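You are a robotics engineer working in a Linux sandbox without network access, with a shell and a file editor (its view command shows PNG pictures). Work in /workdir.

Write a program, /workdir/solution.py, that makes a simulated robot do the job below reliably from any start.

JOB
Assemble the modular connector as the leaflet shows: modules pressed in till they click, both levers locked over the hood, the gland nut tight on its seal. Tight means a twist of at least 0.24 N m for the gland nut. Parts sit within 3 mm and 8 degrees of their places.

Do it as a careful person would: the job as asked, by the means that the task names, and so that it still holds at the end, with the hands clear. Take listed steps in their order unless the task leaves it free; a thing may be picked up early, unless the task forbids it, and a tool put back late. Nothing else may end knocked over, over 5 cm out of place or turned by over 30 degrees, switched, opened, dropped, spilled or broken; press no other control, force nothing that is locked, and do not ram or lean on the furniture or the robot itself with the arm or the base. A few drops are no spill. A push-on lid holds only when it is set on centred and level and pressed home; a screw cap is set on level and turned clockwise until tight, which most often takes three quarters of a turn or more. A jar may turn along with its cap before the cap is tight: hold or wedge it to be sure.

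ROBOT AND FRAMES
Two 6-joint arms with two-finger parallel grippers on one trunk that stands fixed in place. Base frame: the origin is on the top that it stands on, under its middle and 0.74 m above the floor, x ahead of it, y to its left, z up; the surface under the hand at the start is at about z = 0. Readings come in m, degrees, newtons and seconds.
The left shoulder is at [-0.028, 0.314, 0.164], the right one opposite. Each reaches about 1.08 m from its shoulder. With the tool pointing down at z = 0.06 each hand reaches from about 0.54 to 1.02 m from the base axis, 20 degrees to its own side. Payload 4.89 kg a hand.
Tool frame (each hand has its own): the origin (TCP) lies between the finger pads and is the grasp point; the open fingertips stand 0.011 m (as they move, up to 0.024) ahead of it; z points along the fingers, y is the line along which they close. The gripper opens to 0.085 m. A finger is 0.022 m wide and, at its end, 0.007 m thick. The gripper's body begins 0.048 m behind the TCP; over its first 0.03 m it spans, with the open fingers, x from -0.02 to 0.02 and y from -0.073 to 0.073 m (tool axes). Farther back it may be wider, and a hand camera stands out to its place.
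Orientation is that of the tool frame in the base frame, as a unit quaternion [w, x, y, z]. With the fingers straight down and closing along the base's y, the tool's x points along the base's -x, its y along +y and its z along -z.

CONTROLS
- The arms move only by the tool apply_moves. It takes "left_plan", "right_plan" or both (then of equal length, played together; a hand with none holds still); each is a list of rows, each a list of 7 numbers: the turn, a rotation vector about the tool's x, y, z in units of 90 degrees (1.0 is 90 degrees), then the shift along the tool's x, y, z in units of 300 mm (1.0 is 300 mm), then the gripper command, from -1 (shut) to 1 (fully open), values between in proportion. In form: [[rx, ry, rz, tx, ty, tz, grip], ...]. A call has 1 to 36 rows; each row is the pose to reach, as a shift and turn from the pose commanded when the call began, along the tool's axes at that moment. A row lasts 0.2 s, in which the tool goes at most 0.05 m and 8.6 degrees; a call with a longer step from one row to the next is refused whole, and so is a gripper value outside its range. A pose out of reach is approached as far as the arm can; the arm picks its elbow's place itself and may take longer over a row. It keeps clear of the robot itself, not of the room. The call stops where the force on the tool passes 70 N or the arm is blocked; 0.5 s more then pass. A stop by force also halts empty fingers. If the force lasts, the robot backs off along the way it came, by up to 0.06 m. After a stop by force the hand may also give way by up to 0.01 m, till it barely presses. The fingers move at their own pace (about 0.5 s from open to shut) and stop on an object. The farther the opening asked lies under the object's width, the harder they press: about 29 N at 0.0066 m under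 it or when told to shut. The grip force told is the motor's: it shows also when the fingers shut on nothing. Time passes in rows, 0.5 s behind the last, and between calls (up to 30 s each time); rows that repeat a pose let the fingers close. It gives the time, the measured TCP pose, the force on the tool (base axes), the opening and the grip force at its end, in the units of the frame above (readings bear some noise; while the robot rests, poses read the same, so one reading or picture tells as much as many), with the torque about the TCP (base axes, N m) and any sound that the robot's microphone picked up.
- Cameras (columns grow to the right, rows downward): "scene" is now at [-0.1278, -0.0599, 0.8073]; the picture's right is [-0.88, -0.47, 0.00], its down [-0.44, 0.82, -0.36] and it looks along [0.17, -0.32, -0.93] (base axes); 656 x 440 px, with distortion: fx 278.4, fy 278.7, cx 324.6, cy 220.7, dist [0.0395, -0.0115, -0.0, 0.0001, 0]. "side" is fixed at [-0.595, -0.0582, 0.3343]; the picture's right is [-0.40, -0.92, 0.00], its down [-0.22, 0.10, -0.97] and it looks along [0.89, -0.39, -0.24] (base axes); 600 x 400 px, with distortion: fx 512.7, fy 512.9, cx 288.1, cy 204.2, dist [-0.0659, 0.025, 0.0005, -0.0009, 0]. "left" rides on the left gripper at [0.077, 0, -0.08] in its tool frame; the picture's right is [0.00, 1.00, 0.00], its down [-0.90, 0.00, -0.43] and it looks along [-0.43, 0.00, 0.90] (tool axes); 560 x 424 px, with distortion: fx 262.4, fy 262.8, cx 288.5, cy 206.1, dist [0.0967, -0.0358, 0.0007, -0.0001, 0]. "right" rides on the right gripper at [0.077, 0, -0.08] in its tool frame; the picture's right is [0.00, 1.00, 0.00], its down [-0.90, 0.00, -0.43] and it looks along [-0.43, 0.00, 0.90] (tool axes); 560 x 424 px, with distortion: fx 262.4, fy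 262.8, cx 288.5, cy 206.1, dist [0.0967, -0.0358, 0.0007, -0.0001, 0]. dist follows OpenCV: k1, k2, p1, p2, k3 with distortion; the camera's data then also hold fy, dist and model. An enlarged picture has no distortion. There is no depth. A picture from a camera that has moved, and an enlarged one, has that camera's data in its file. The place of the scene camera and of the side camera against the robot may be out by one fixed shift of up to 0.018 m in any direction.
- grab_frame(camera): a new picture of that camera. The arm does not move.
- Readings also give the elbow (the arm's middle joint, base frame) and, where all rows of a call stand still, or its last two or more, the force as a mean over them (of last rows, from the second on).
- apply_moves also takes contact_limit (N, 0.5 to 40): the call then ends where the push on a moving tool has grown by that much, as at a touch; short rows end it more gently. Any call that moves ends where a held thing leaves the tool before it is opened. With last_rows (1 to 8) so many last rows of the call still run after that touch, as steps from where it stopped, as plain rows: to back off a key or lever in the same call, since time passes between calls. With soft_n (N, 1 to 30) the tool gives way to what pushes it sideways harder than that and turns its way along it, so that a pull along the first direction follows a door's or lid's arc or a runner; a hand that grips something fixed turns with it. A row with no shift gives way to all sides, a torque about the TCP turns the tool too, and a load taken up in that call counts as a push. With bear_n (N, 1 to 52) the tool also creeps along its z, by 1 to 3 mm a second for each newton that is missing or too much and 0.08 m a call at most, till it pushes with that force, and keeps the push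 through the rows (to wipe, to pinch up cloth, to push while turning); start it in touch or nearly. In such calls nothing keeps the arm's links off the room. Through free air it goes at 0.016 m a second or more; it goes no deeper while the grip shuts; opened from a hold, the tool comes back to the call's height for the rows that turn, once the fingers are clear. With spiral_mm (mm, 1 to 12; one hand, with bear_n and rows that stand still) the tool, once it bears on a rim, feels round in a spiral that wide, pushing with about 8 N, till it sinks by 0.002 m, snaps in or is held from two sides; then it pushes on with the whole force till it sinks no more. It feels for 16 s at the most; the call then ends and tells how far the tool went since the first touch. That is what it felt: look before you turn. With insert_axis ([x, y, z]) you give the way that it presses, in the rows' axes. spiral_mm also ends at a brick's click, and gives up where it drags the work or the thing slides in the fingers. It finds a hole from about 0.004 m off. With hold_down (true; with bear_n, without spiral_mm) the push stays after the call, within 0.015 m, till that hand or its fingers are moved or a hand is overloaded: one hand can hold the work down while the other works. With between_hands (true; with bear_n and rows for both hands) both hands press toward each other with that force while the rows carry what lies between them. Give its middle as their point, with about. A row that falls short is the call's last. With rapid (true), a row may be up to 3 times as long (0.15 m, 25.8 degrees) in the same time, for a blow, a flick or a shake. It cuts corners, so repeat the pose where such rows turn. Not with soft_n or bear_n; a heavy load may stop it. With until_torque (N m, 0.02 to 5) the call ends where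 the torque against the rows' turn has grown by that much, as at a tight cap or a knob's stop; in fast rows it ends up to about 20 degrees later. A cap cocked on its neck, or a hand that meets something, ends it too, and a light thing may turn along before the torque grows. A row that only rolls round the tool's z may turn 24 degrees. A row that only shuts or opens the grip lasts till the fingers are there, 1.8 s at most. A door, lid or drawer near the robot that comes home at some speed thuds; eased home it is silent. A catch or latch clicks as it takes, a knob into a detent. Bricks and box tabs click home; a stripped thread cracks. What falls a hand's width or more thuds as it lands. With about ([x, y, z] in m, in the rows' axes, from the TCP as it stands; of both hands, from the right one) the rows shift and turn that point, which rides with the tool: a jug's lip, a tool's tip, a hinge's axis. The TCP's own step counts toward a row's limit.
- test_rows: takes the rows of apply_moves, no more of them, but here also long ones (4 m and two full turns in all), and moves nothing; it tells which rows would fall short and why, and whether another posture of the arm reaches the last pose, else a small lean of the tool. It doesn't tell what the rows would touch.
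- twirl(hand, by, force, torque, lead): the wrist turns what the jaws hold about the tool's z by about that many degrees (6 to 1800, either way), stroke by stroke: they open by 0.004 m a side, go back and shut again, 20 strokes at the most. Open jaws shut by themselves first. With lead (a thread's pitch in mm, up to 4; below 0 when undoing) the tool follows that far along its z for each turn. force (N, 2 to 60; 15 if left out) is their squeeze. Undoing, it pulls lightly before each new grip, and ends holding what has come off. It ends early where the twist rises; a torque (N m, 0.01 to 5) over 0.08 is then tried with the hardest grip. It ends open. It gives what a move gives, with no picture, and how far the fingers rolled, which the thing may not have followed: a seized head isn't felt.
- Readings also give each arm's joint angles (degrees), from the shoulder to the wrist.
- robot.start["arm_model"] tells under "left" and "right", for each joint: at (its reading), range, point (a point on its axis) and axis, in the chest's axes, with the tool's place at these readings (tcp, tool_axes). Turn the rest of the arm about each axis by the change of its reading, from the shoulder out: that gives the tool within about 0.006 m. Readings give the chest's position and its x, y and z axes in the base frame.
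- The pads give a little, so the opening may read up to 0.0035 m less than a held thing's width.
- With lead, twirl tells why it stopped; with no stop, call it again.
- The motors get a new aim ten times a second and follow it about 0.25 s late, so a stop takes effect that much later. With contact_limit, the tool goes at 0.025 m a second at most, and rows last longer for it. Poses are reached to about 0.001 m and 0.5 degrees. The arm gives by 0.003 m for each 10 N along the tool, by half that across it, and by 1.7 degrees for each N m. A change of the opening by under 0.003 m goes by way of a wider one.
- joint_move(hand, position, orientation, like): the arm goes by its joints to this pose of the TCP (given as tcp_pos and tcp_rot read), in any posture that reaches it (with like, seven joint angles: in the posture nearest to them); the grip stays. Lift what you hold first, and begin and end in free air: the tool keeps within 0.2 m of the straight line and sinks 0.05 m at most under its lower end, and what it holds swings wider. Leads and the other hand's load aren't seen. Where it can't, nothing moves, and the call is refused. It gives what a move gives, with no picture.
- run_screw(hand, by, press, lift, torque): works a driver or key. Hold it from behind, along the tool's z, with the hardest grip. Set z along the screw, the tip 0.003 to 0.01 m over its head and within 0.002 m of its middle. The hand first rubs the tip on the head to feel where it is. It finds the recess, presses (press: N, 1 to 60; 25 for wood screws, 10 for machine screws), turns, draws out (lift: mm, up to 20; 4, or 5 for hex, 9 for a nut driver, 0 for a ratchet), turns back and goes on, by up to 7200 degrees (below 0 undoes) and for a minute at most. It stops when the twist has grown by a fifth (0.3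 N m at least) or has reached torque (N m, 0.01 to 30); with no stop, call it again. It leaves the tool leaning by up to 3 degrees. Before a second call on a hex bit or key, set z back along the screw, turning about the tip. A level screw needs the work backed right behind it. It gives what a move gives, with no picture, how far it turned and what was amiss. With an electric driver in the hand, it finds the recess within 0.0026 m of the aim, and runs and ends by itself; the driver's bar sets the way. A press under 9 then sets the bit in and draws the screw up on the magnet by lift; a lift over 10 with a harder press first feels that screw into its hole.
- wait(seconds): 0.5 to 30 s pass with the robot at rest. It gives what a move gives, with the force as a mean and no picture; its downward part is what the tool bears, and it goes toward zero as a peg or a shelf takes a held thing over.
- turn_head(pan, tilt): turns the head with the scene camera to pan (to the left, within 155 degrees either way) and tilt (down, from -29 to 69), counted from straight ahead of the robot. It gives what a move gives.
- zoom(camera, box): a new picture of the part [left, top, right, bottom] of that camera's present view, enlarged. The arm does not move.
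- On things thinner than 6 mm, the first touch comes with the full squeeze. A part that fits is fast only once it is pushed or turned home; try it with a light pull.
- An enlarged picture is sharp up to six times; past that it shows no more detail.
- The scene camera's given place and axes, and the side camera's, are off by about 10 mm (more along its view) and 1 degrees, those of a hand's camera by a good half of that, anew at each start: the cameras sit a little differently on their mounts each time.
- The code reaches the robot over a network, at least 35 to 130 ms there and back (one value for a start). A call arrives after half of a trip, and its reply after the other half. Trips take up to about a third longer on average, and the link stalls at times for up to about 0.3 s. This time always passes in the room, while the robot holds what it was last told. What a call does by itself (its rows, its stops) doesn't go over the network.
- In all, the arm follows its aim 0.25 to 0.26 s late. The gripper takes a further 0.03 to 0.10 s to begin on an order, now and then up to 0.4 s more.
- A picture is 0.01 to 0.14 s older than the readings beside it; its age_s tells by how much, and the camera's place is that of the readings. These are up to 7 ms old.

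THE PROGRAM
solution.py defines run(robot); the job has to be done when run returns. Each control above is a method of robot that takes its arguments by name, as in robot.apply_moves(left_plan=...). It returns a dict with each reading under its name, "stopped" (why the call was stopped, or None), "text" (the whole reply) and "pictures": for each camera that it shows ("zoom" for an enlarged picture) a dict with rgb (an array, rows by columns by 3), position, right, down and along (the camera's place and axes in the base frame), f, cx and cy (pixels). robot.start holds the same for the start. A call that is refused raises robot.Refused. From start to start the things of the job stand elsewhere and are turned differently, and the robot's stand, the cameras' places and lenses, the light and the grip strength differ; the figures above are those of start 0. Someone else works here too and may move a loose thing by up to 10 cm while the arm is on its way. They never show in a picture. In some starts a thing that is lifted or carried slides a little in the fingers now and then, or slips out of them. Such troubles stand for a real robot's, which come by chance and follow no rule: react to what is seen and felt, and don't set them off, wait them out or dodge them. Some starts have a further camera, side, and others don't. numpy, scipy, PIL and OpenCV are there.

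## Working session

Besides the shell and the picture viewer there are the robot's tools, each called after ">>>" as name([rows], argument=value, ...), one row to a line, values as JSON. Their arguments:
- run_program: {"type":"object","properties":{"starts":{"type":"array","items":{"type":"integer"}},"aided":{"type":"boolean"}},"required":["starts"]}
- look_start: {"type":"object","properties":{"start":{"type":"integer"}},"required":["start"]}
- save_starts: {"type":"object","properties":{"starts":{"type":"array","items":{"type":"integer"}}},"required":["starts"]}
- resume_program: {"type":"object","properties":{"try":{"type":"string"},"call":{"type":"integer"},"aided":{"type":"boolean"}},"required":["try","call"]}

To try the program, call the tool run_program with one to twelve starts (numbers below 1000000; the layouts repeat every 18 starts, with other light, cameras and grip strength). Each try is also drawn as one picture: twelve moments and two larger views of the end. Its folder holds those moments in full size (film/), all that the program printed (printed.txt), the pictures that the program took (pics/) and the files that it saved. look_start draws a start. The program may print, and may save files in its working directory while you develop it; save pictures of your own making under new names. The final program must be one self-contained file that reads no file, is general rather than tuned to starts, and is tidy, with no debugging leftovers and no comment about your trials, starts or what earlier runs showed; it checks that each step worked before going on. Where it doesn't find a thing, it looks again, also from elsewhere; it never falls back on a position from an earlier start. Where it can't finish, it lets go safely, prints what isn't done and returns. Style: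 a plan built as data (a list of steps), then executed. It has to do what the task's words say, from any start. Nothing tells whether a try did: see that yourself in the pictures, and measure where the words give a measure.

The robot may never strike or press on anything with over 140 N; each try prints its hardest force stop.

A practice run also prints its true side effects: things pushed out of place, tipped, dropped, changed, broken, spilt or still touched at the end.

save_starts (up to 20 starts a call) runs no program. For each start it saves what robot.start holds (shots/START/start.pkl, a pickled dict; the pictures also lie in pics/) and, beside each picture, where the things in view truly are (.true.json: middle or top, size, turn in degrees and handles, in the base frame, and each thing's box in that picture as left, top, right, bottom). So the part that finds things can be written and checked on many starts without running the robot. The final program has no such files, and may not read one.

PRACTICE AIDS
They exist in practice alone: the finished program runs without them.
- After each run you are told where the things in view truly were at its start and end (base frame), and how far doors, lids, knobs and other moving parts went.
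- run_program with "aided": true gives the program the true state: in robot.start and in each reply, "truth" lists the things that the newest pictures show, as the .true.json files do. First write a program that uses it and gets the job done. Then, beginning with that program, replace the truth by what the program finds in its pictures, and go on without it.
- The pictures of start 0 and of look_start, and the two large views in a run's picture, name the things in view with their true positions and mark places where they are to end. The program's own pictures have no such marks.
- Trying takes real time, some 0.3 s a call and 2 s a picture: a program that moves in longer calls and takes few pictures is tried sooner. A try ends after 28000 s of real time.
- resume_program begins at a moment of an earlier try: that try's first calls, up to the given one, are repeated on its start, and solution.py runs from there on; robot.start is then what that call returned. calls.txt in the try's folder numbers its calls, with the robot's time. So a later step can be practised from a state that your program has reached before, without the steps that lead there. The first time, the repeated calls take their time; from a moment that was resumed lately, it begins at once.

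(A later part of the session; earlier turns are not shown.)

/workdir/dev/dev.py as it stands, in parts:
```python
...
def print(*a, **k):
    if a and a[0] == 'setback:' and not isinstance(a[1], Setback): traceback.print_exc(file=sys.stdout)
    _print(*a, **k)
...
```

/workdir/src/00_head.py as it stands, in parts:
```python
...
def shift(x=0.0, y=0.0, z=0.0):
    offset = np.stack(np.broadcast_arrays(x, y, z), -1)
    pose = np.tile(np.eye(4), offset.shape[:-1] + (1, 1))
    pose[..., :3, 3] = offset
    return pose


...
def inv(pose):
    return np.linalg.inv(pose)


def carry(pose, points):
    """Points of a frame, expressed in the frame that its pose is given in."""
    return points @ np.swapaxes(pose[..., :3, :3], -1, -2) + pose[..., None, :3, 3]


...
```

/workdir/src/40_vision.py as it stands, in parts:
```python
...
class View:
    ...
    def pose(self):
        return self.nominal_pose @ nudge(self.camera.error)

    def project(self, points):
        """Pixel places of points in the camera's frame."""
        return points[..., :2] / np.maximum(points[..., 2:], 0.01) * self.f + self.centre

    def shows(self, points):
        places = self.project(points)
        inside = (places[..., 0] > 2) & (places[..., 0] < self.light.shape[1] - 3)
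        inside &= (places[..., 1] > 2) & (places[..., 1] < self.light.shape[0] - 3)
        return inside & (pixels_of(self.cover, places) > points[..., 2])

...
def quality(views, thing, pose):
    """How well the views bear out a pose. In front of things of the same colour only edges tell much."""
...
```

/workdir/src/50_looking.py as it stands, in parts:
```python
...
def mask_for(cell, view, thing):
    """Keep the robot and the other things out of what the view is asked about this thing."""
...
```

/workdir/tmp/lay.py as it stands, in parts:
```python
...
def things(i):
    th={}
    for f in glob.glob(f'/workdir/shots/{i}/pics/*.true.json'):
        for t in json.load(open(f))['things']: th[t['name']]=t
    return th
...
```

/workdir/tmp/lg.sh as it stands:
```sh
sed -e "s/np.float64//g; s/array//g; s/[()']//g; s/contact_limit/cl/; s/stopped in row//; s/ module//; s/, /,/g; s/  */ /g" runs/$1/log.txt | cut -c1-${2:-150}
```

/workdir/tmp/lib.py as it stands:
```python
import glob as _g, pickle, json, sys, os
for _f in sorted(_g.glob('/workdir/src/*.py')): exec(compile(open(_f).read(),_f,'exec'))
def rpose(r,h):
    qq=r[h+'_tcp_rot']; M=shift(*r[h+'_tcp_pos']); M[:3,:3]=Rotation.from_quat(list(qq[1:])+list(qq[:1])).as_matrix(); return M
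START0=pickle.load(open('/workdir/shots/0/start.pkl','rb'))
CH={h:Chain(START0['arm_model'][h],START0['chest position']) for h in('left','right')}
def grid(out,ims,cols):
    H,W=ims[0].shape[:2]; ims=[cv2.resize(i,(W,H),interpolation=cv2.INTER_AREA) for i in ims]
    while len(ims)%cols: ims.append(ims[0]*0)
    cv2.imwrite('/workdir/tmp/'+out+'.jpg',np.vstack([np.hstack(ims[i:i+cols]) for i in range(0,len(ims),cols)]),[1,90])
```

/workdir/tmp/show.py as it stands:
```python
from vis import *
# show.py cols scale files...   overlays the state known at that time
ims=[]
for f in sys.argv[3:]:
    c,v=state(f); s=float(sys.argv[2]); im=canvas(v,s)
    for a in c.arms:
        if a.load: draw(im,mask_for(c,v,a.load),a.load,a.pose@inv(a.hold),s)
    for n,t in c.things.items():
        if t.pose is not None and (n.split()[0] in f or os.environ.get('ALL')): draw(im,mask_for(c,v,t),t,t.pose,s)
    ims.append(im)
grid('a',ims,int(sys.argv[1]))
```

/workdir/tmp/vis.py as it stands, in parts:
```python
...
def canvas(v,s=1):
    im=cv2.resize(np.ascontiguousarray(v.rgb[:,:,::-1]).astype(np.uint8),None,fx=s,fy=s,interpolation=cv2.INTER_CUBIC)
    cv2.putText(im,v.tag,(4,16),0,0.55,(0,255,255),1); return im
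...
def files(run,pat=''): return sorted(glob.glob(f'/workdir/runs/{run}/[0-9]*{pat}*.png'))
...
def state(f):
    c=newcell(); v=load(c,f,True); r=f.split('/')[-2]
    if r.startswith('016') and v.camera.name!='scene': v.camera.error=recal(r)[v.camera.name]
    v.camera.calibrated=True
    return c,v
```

```bash
cd /workdir; bash tmp/lg.sh 034_start214 | head -30; ls runs/034_start214/*.png | xargs -n1 basename | tr '\n' ' '; ALL=1 python3 tmp/show.py 1 1 /workdir/runs/034_start214/009_scene.png
```

```text
 inspect 42 grey [0.52,0.0] NONE true None
 inspect 59 seal [0.0] NONE true None
setback: not found: seal
 inspect 135 seal [0.0] NONE true None
setback: not found: seal
Traceback most recent call last:
 File "solution.py",line 1984,in carry_out
 remedycell
 ~~~~~~^^^^^^
 File "solution.py",line 1282,in survey
 if not view := look_elsewherecell,places,odds:
 ~~~~~~~~~~~~~~^^^^^^^^^^^^^^^^^^^^
 File "solution.py",line 2076,in look_elsewhere
 if cell.looks > 30: raise RuntimeErrordev cap on looks: + str[t.name for t in cell.missing]
 ^^^^^^^^^^^^^^^^^^^^^^^^^^^^^^^^^^^^^^^^^^^^^^^^^^^^^^^^^^^^^^^^^^^^^^^^^^^^^^
RuntimeError: dev cap on looks: [seal]
setback: dev cap on looks: [seal]
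Traceback most recent call last:
 File "solution.py",line 1984,in carry_out
 remedycell
 ~~~~~~^^^^^^
 File "solution.py",line 1282,in survey
 if not view := look_elsewherecell,places,odds:
 ~~~~~~~~~~~~~~^^^^^^^^^^^^^^^^^^^^
 File "solution.py",line 2076,in look_elsewhere
 if cell.looks > 30: raise RuntimeErrordev cap on looks: + str[t.name for t in cell.missing]
 ^^^^^^^^^^^^^^^^^^^^^^^^^^^^^^^^^^^^^^^^^^^^^^^^^^^^^^^^^^^^^^^^^^^^^^^^^^^^^^
RuntimeError: dev cap on looks: [grey,seal]
setback: dev cap on looks: [grey,seal]
Traceback most recent call last:
009_scene.png 012_calibra_housing.png 014_calibra_housing.png 017_calibra_housing.png 019_calibra_housing.png 021_calibra_housing.png 026_calibra_housing.png 028_calibra_housing.png 031_calibra_housing.png 033_calibra_housing.png 036_calibra_housing.png 038_calibra_housing.png 040_inspect_grey.png 042_inspect_grey.png 047_look_el_.png 052_look_el_.png 057_look_el_.png 059_inspect_seal.png 062_look_el_.png 065_look_el_.png 069_look_el_.png 074_look_el_.png 079_look_el_.png 085_look_el_.png 089_look_el_.png 094_look_el_.png 099_look_el_.png 104_look_el_.png 109_look_el_.png 116_scene.png 118_look_el_.png 121_look_el_.png 126_look_el_.png 131_look_el_.png 133_look_el_.png 135_inspect_seal.png 140_look_el_.png 145_look_el_.png 150_look_el_.png 155_look_el_.png 160_look_el_.png 165_look_el_.png 168_look_el_.png 172_look_el_.png 177_look_el_.png 185_scene.png 187_look_el_.png 191_look_el_.png 198_scene.png 203_scene.png 208_scene.png 213_scene.png 216_inspect_grey.png 218_inspect_grey.png 221_inspect_grey.png 223_inspect_grey.png 230_scene.png 233_inspect_grey.png 235_inspect_grey.png 238_inspect_grey.png 241_inspect_grey.png 248_scene.png 251_inspect_grey.png 253_inspect_grey.png 256_inspect_grey.png 258_inspect_grey.png 265_scene.png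 film.png 
```

```bash
cd /workdir; bash tmp/lg.sh 034_start221 170 | grep -A70 "seal in the gland" | cut -c1-150; cat src/10_space.py
```

```text
done: seal in the gland
 inspect 248 nut [0.91] at [38.3 282.1 11.3] tilt 0 yaw 41
 pick 248 nut right tilt 0 room 0.003 w 0.03 open 0.054
 confirm 250 nut [0.5 -0.1] 0.77 at [38.9 282.0 11.3] tilt 0 yaw 41
 # 252 r {cl: 6} [0.0398,0.2819,0.0427] F [0.3,0.1,0.1] M [0.01,0.04,0.01] w 0.0546 0.2 
 HELD 252 it fell short w 0.0546 stance [80.6 68.8 12.1 -0.2 0.2 -50.3] [80.6,37.8,0.0,85.5,123.5,89.7,-50.3]
 want [80.7 68.9 10.5 -0.0 0.0 -50.2] from [80.7 68.9 14.4 -0.0 0.0 -50.2] 9 t: 627.9 left_tcp_pos: [-0.271,0.6837,0.3423] left_tcp_rot: [-0.003,0.985
setback: the right arm was held up: it fell short
 inspect 266 nut [0.89] at [38.4 282.2 11.3] tilt 0 yaw 41
 pick 266 nut right tilt 0 room 0.003 w 0.03 open 0.054
 confirm 268 nut [0.2 -0.2] 0.74 at [38.6 282.0 11.3] tilt 0 yaw 41
 # 270 r {cl: 6} [0.0389,0.2832,0.0441] F [-0.4,0.7,-0.6] M [-0.02,-0.03,0.0] w 0.0544 0.0 
 HELD 270 it fell short w 0.0544 stance [80.8 68.9 12.2 -0.3 -0.1 -50.5] [80.8,37.9,0.0,85.2,123.3,90.1,-50.4]
 want [80.7 68.9 10.5 -0.0 0.0 -50.3] from [80.8 68.9 14.4 -0.0 -0.0 -50.3] 9 t: 682.9 left_tcp_pos: [-0.271,0.6837,0.3423] left_tcp_rot: [-0.003,0.98
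setback: the right arm was held up: it fell short
 inspect 284 nut [0.89] at [38.4 282.1 11.3] tilt 0 yaw 41
 pick 284 nut right tilt 0 room 0.003 w 0.03 open 0.054
 confirm 286 nut [0.4 0.1] 0.75 at [38.7 282.2 11.3] tilt 0 yaw 41
 # 288 r {cl: 6} [0.0388,0.283,0.0447] F [0.3,0.1,0.0] M [0.04,-0.01,0.01] w 0.0544 0.0 
 HELD 288 it fell short w 0.0544 stance [80.7 69.0 12.3 -0.1 0.1 -50.3] [80.7,37.9,0.0,85.1,123.0,89.8,-50.2]
 want [80.7 69.0 10.5 -0.0 0.0 -50.3] from [80.7 69.0 14.4 -0.0 0.0 -50.3] 9 t: 738.3 left_tcp_pos: [-0.2711,0.6837,0.3424] left_tcp_rot: [-0.003,0.98
setback: the right arm was held up: it fell short
 inspect 302 nut [0.89] at [38.6 282.3 11.3] tilt 0 yaw -19
 pick 302 nut right tilt 0 room 0.003 w 0.03 open 0.054
 confirm 304 nut [0.3 -0.4] 0.75 at [38.8 281.9 11.3] tilt 0 yaw -19
 # 306 r {cl: 6} [0.0397,0.2829,0.0459] F [0.3,0.7,0.3] M [0.01,-0.01,-0.01] w 0.0544 0.1 
 HELD 306 it fell short w 0.0544 stance [80.7 69.0 12.4 -0.0 0.0 -50.7] [80.7,37.8,0.0,85.0,122.8,90.0,-50.6]
 want [80.7 68.9 10.5 -0.0 0.0 -50.2] from [80.7 68.9 14.4 -0.0 0.0 -50.2] 9 t: 794.8 left_tcp_pos: [-0.2711,0.6837,0.3424] left_tcp_rot: [-0.003,0.98
setback: the right arm was held up: it fell short
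 inspect 320 nut [0.89] at [38.4 282.1 11.3] tilt 0 yaw 41
 pick 320 nut right tilt 0 room 0.003 w 0.03 open 0.054
 confirm 322 nut [0.4 0.0] 0.74 at [38.8 282.2 11.3] tilt 0 yaw 41
 # 324 r {cl: 6} [0.0392,0.2824,0.0443] F [0.4,-0.7,0.4] M [0.0,-0.01,-0.01] w 0.0545 0.1 
 HELD 324 it fell short w 0.0545 stance [80.7 69.0 12.2 0.1 -0.1 -50.2] [80.7,37.9,0.0,84.9,122.7,90.0,-50.2]
 want [80.7 68.9 10.5 -0.0 0.0 -50.2] from [80.7 69.0 14.4 0.0 -0.0 -50.2] 9 t: 850.6 left_tcp_pos: [-0.2708,0.6837,0.3423] left_tcp_rot: [-0.003,0.98
setback: the right arm was held up: it fell short
 inspect 338 nut [0.9] at [38.3 282.2 11.3] tilt 0 yaw 41
 pick 338 nut right tilt 0 room 0.003 w 0.03 open 0.054
 confirm 340 nut [0.6 0.0] 0.73 at [38.9 282.2 11.3] tilt 0 yaw 41
 # 342 r {cl: 6} [0.0386,0.2819,0.0393] F [-0.4,-0.4,0.0] M [0.04,-0.04,0.01] w 0.0544 0.0 
 HELD 342 it fell short w 0.0544 stance [80.8 69.0 11.7 0.1 -0.2 -50.1] [80.8,38.2,0.0,85.3,123.4,90.2,-50.2]
 want [80.7 69.0 10.5 -0.0 0.0 -50.1] from [80.7 69.0 14.4 0.0 -0.0 -50.1] 9 t: 905.6 left_tcp_pos: [-0.271,0.6836,0.3422] left_tcp_rot: [-0.003,0.985
setback: the right arm was held up: it fell short
 inspect 356 nut [0.9] at [38.3 282.1 11.3] tilt 0 yaw 41
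 pick 356 nut right tilt 0 room 0.003 w 0.03 open 0.054
 confirm 358 nut [0.3 -0.1] 0.77 at [38.7 282.0 11.3] tilt 0 yaw 41
 # 360 r {cl: 6} [0.0395,0.282,0.0401] F [0.1,-0.6,-0.1] M [-0.04,0.0,-0.02] w 0.0543 0.0 
 HELD 360 it fell short w 0.0543 stance [80.7 69.0 11.8 0.1 0.0 -50.2] [80.6,38.2,0.0,85.3,123.3,89.9,-50.3]
 want [80.7 68.9 10.5 -0.0 0.0 -50.2] from [80.7 68.9 14.4 0.0 0.0 -50.2] 9 t: 960.7 left_tcp_pos: [-0.271,0.6836,0.3422] left_tcp_rot: [-0.003,0.985,
setback: the right arm was held up: it fell short
 inspect 374 nut [0.89] at [38.3 282.1 11.3] tilt 0 yaw 41
 pick 374 nut right tilt 0 room 0.003 w 0.03 open 0.054
 confirm 376 nut [0.5 -0.1] 0.74 at [38.8 281.9 11.3] tilt 0 yaw 41
 # 378 r {cl: 6} [0.0377,0.2814,0.0348] F [-0.1,0.1,0.2] M [0.01,-0.02,-0.01] w 0.0544 0.0 
 shut 379 0.0303 [-1.2 0. 2.9]
 load 383 nut True [0.9 -0.1 7.1] lean -0.0 at [209.4 261.2 163.4] tilt 0 yaw -132
 confirm 384 hood [3.0 2.8] 0.72 at [215.3 264.2 77.1] tilt 0 yaw -131
 # 386 r {cl: 5} [0.2152,0.2641,0.159] F [-0.6,0.3,0.3] M [-0.02,-0.01,-0.03] w 0.0303 25.6 
 # 388 r {bear_n: 5} [0.2159,0.2638,0.1428] F [0.0,-0.9,4.0] M [-0.04,0.04,0.02] w 0.0303 26.3 
 = put_in_place [-0.1 0.2 1.4]
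 # 396 r {bear_n: 5,until_torque: 0.25} [0.2156,0.2639,0.1287] F [-0.8,-2.0,4.5] M [-0.04,0.05,0.01] w 0.0304 25.7 
 # 397 r {bear_n: 5,until_torque: 0.25} [0.2153,0.264,0.1282] F [-1.0,-4.5,5.7] M [-0.07,-0.03,0.06] w 0.0304 25.6 
 # 404 r {bear_n: 5,until_torque: 0.25} [0.215,0.2639,0.1292] F [0.7,-1.6,4.0] M [0.01,0.04,0.0] w 0.0306 26.1 
 # 405 r {bear_n: 5,until_torque: 0.25} [0.2153,0.265,0.129] F [0.9,-5.3,4.4] M [-0.02,-0.15,0.0] w 0.0306 25.8 
 # 412 r {bear_n: 5,until_torque: 0.25} [0.2151,0.2641,0.129] F [-0.5,-1.0,4.5] M [-0.07,-0.01,0.04] w 0.0304 25.4 
 # 413 r {bear_n: 5,until_torque: 0.25} [0.2155,0.2646,0.1285] F [-3.9,-5.1,5.7] M [-0.01,-0.03,0.04] w 0.0304 25.8 
 # 420 r {bear_n: 5,until_torque: 0.25} [0.2157,0.2639,0.1298] F [-0.6,-2.4,7.1] M [-0.05,0.03,0.02] w 0.0304 26.0 
 # 421 r {bear_n: 5,until_torque: 0.25} [0.2152,0.2631,0.1297] F [0.2,1.5,1.2] M [0.05,0.07,-0.19] w 0.0304 26.2 7 right hand: the torque gre 
 # 429 r {cl: 8} [0.215,0.2634,0.1505] F [0.7,0.0,-0.2] M [0.0,-0.03,0.01] w 0.0001 15.8 
 # 430 r {bear_n: 5} [0.2152,0.2637,0.149] F [-1.3,-1.5,5.9] M [-0.05,0.04,-0.04] w 0.0001 15.6 
 = push_home [-0.3]


# ---------------------------------------------------------------- solids and the robot's shape

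AMPLE = 0.05
BEVELS = unit(np.array([d for d in itertools.product((-1, 0, 1), repeat=3) if any(d)]))


@dataclass
class Solid:
    """A convex body: its corners, and planes around it as outward normal and offset."""
    corners: np.ndarray
    planes: np.ndarray

    def at(self, pose, pad=0.0):
        """The solid at a pose, grown sideways by the pad."""
        planes = self.planes @ inv(pose)
        planes[:, 3] -= pad * norm(planes[:, :2])
        return Solid(carry(pose, self.corners), planes)

    def distance(self, points):
        return (self.planes[:, :3] @ points.T + self.planes[:, 3:]).max(0)

    def hides(self, points, eye):
        """Whether the solid stands between each point and the eye."""
        over = points @ self.planes[:, :3].T + self.planes[:, 3] + 0.3 * MM
        rate = (eye - points) @ self.planes[:, :3].T + 1e-12
        cross = -over / rate
        return np.where(rate < 0, cross, 0).max(-1).clip(0) < np.where(rate > 0, cross, 1).min(-1).clip(None, 1)


def solid(*outlines):
    corners = np.vstack(outlines)
    normals = np.unique(np.vstack([ConvexHull(corners).equations[:, :3], BEVELS]).round(5), axis=0)
    return Solid(corners, np.c_[normals, -(corners @ normals.T).max(0)])


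def slab(x0, x1, y0, y1, *heights):
    """The corners of a rectangle at each height, given in mm."""
    return np.array([(x, y, z) for z in heights for x, y in ((x0, y0), (x1, y0), (x1, y1), (x0, y1))]) * MM


def ring(radius, *heights, sides=24):
    """The corners of a regular polygon at each height, given in mm."""
    angles = (np.arange(sides) + 0.5) * 2 * np.pi / sides
    return np.array([(radius * np.cos(a), radius * np.sin(a), z) for z in heights for a in angles]) * MM


def beads(start, end, radius, count):
    """Spheres in a row, given in mm: one line of x, y, z, radius for each."""
    return np.c_[np.linspace(start, end, count), np.full(count, radius)] * MM


def clearance(solids, centres, radii=0.0):
    """The least distance from a set of spheres to any of the solids, up to AMPLE."""
    points = centres.reshape(-1, 3)
    x, y, z = points.T.copy()
    sizes = np.broadcast_to(radii, centres.shape[:-1]).ravel()
    distances = sizes + AMPLE
    for body in solids:
        low, high = body.corners.min(0), body.corners.max(0)
        outside = np.max([low[0] - x, x - high[0], low[1] - y, y - high[1], low[2] - z, z - high[2]], 0)
        near = np.flatnonzero(outside < distances + 0.01)
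        distances[near] = np.minimum(distances[near], body.distance(points[near]))
    return (distances - sizes).reshape(centres.shape[:-1]).min(-1)


def joined(groups):
    """Several groups of spheres, each as centres and radii, as one."""
    return np.concatenate([c for c, _ in groups], -2), np.concatenate([r for _, r in groups])


def spacing(centres, radii, other_centres, other_radii):
    """The least distance between two sets of spheres."""
    def lifted(points, order):
        columns = [(points ** 2).sum(-1, keepdims=True), np.ones_like(points[..., :1])][::order]
        return np.concatenate([points * (1 if order > 0 else -2), *columns], -1, dtype=np.float32)

    distances = np.sqrt(abs(lifted(centres, 1) @ np.swapaxes(lifted(other_centres, -1), -1, -2)))
    distances -= np.add.outer(radii, other_radii, dtype=np.float32)
    return distances.min((-1, -2))


MAST = [solid(ring(48, 0, 85)),
        solid(slab(-112, 79, -27, 27, 80, 116)),
        solid(ring(19, 100), ring(27, 250) - 0.031 * X, ring(27, 850) - 0.153 * X),
        solid(ring(100, 780, 950) - 0.15 * X)]

UPPER_ARM, FOREARM, WRIST_OFFSET, WRIST_LINK, TOOL_LENGTH = 0.425, 0.392, 0.134, 0.1, 0.242
LINK_SPHERES = [
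    np.vstack([beads([0, 0, -150], [0, 0, -120], 76, 2), beads([0, 0, -80], [0, 0, 20], 64, 4),
               beads([0, 45, 0], [0, 160, 0], 63, 4)]),
    np.vstack([beads([0, 138, 50], [0, 138, 375], 60, 2), beads([0, 138, 100], [0, 138, 325], 48, 6),
               beads([0, 160, 425], [0, 10, 425], 63, 5)]),
    np.vstack([beads([0, 7, 55], [0, 7, 55], 50, 1), beads([0, 7, 105], [0, 7, 350], 42, 7)]),
    np.vstack([beads([0, -150, 0], [0, 20, 0], 44, 6), beads([-22, 0, 0], [60, 0, 0], 44, 3)]),
    np.vstack([beads([0, 0, -262], [0, 0, -112], 43, 6), beads([0, 0, -100], [0, 0, -100], 40, 1),
               beads([80, -12, -90], [80, 12, -90], 22, 2), beads([55, 0, -108], [55, 0, -108], 12, 1),
               beads([-45, 0, -108], [-45, 0, -82], 20, 2)]),
]


def fingertip(width):
    """How far the fingertips stand ahead of the TCP at an opening."""
    return np.sqrt(0.0572 ** 2 - (width / 2 - 0.006) ** 2) - 0.0332


def finger_spheres(width):
    """Both fingers with their linkage, in the tool's frame."""
    finger = np.vstack(
        [beads([-10, y, -1], [10, y, -1], 1, 3) for y in (1, 6.5)]
        + [beads([-7, 4, z], [7, 4, z], 4.5, 2) for z in (-10, -19)]
        + [beads([-7, y, z], [7, y, z], 8, 2) for y, z in ((7, -29), (14, -39), (24, -50))]
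        + [beads([-12, 7, -47], [12, 7, -47], 8, 2)])
    finger += [0, width / 2, fingertip(width), 0]
    knuckles = beads([-12, 20, -70], [12, 20, -70], 10, 2), beads([0, 56, -74], [0, 56, -74], 16, 1)
    finger = np.vstack([finger, *knuckles])
    return np.vstack([finger, finger * [1, -1, 1, 1]])


class Chain:
    """Kinematics of one arm, elbow up.

    A stance is the swing of the shoulder, the reach and the height of the wrist, and the
    pitch, roll and spin of the tool. A straight line between stances is a smooth move.
    """

    def __init__(self, model, chest):
        self.base = np.add(chest, model["point"][0])
        self.side = np.sign(model["axis"][0][2])
        self.mirror = np.diag([1, self.side, 1, 1])
        self.root = shift(*self.base) @ self.mirror

    def stance(self, pose):
        wrist = inv(self.root) @ pose @ self.mirror @ shift(z=-TOOL_LENGTH)
        x, y, height = np.moveaxis(wrist[..., :3, 3], -1, 0)
        reach = np.sqrt(np.maximum(x ** 2 + y ** 2 - WRIST_OFFSET ** 2, 0))
        swing = (np.degrees(np.arctan2(y, x) - np.arctan2(WRIST_OFFSET, reach)) + 180) % 360 - 180
        wrist = turn(Z, -swing) @ wrist
        pitch = np.degrees(np.arctan2(-wrist[..., 0, 2], -wrist[..., 2, 2]))
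        roll = np.degrees(np.arcsin(np.clip(wrist[..., 1, 2], -1, 1)))
        spin = yaw_of(DOWN @ turn(X, -roll) @ turn(Y, -pitch) @ wrist)
        return np.stack([swing, reach, height, pitch, roll, spin], -1)

    @staticmethod
    def bends(stance):
        """The angles of the shoulder and the elbow."""
        pitch = np.radians(stance[..., 3])
        out, up = stance[..., 1] - WRIST_LINK * np.cos(pitch), stance[..., 2] + WRIST_LINK * np.sin(pitch)
        cosine = (out ** 2 + up ** 2 - UPPER_ARM ** 2 - FOREARM ** 2) / (2 * UPPER_ARM * FOREARM)
        elbow = np.arccos(np.clip(cosine, -1, 1))
        shoulder = np.arctan2(out, up) - np.arctan2(FOREARM * np.sin(elbow), UPPER_ARM + FOREARM * np.cos(elbow))
        return np.degrees(shoulder), np.degrees(elbow)

    def within_range(self, stance):
        """Inside the joints' limits and away from singular postures."""
        swing, reach, _, pitch, roll, spin = np.moveaxis(stance, -1, 0)
        shoulder, elbow = self.bends(stance)
        return ((abs(swing) < 166) & (reach > 0.1) & (abs(shoulder) < 88) & (elbow > 18) & (elbow < 158)
                & (abs(pitch) < 95) & (abs(roll) < 66) & (abs(spin) < 171))

    def frames(self, stance):
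        """Poses of the shoulder, upper arm, forearm, wrist and tool."""
        swing, _, _, pitch, roll, spin = np.moveaxis(stance, -1, 0)
        lift, elbow = self.bends(stance)
        shoulder = self.root @ turn(Z, swing)
        upper = shoulder @ turn(Y, lift)
        fore = upper @ shift(z=UPPER_ARM) @ turn(Y, elbow)
        wrist = fore @ shift(0, WRIST_OFFSET, FOREARM) @ turn(Y, pitch - lift - elbow)
        tool = wrist @ shift(x=WRIST_LINK) @ turn(X, roll) @ DOWN @ turn(Z, spin) @ shift(z=TOOL_LENGTH)
        return shoulder, upper, fore, wrist, tool @ self.mirror

    def pose(self, stance):
        return self.frames(stance)[-1]

    def links(self, stance):
        """Centres and radii of the spheres of each link."""
        return [(carry(frame, spheres[:, :3]), spheres[:, 3])
                for frame, spheres in zip(self.frames(stance), LINK_SPHERES)]
```

View /workdir/tmp/a.jpg

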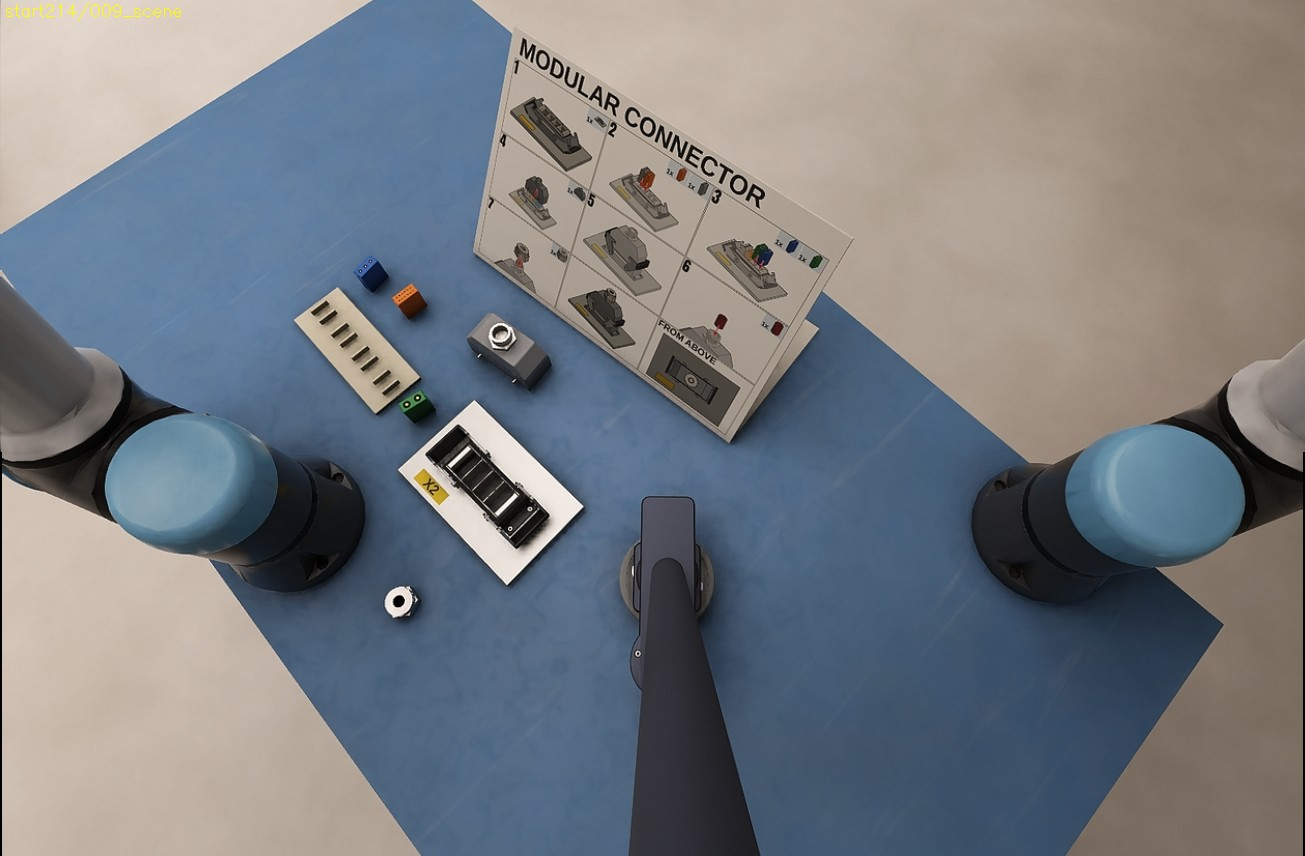

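```bash
cd /workdir/tmp; cat > s1.py <<'EOF'
from vis import *
ims=[]
for f in files('034_start214','look_el')+files('034_start214','inspect_seal'):
    c,v=state(f); s=c.things['seal']; mask_for(c,v,s)
    P=shift(0.084,-0.007,0); q=carry(inv(v.pose),np.array([[0.084,-0.007,0.011]]))
    im=canvas(v); p=v.project(q)[0]
    cv2.circle(im,tuple(p.astype(int).clip(-999,999).tolist()),25,(0,255,255),2)
    print(v.tag,v.camera.name,p,v.shows(q), 'eye',v.pose[:3,3], 'q',round(quality([v],s,P),2))
    ims.append(cv2.resize(im,None,fx=.5,fy=.5))
ims+=[ims[0]*0]*(-len(ims)%6)
cv2.imwrite('a.jpg',np.vstack([np.hstack(ims[k:k+6]) for k in range(0,len(ims),6)]))
EOF
python3 s1.py
```

```text
start214/047_look_el_ left [-258.54 -141.57] [False] eye [0.26 0.24 0.4 ] q 0.0
start214/052_look_el_ right [-299.56 -299.64] [False] eye [0.2  0.13 0.21] q 0.0
start214/057_look_el_ left [   6.71 -249.55] [False] eye [0.14 0.06 0.19] q 0.0
start214/062_look_el_ left [111.29 445.94] [False] eye [0.68 0.4  0.32] q 0.0
start214/065_look_el_ left [921.68 370.47] [False] eye [0.28 0.56 0.31] q 0.0
start214/069_look_el_ right [512.2  -83.29] [False] eye [ 0.23 -0.08  0.33] q 0.0
start214/074_look_el_ left [622.58 322.37] [False] eye [ 0.57 -0.1   0.24] q 0.0
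start214/079_look_el_ right [  5.22 -21.95] [False] eye [0.14 0.16 0.43] q 0.0
start214/085_look_el_ left [306.46 354.11] [False] eye [ 0.46 -0.19  0.19] q 0.0
start214/089_look_el_ left [466.23 358.43] [False] eye [-0.21  0.11  0.3 ] q 0.0
start214/094_look_el_ right [416.83 399.74] [False] eye [ 0.66 -0.18  0.33] q 0.0
start214/099_look_el_ left [220.76 -35.05] [False] eye [0.08 0.04 0.41] q 0.0
start214/104_look_el_ right [-115.46  -76.69] [False] eye [0.2  0.2  0.43] q 0.0
start214/109_look_el_ left [-112.7   512.64] [False] eye [0.26 0.58 0.41] q 0.0
start214/118_look_el_ left [237.04 621.6 ] [False] eye [0.14 0.68 0.31] q 0.0
start214/121_look_el_ left [-255.33 -141.28] [False] eye [0.26 0.24 0.41] q 0.0
start214/126_look_el_ right [-300.92 -292.82] [False] eye [0.19 0.14 0.21] q 0.0
start214/131_look_el_ left [113.73 444.96] [False] eye [0.69 0.39 0.32] q 0.0
start214/133_look_el_ left [   2.48 -252.31] [False] eye [0.14 0.06 0.19] q 0.0
start214/140_look_el_ right [566.39 -14.36] [False] eye [0.24 0.07 0.42] q 0.0
start214/145_look_el_ left [621.35 322.36] [False] eye [ 0.57 -0.1   0.24] q 0.0
start214/150_look_el_ right [  5.28 -23.3 ] [False] eye [0.14 0.15 0.42] q 0.0
start214/155_look_el_ left [664.36  16.75] [False] eye [ 0.12 -0.19  0.19] q 0.0
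start214/160_look_el_ right [416.14 399.4 ] [False] eye [ 0.66 -0.18  0.33] q 0.0
start214/165_look_el_ left [467.48 358.59] [False] eye [-0.2   0.11  0.31] q 0.0
start214/168_look_el_ left [1031.26  -59.3 ] [False] eye [0.39 0.27 0.31] q 0.0
start214/172_look_el_ right [-117.38  -80.  ] [False] eye [0.19 0.19 0.43] q 0.0
start214/177_look_el_ left [   8.72 -252.79] [False] eye [0.14 0.06 0.19] q 0.0
start214/187_look_el_ left [234.71 622.73] [False] eye [0.14 0.68 0.31] q 0.0
start214/191_look_el_ right [567.4  -13.84] [False] eye [0.24 0.07 0.42] q 0.0
start214/059_inspect_seal left [734.2   66.02] [False] eye [ 0.25 -0.32  0.39] q 0.0
start214/135_inspect_seal left [751.84  84.03] [False] eye [ 0.26 -0.32  0.39] q 0.0
```

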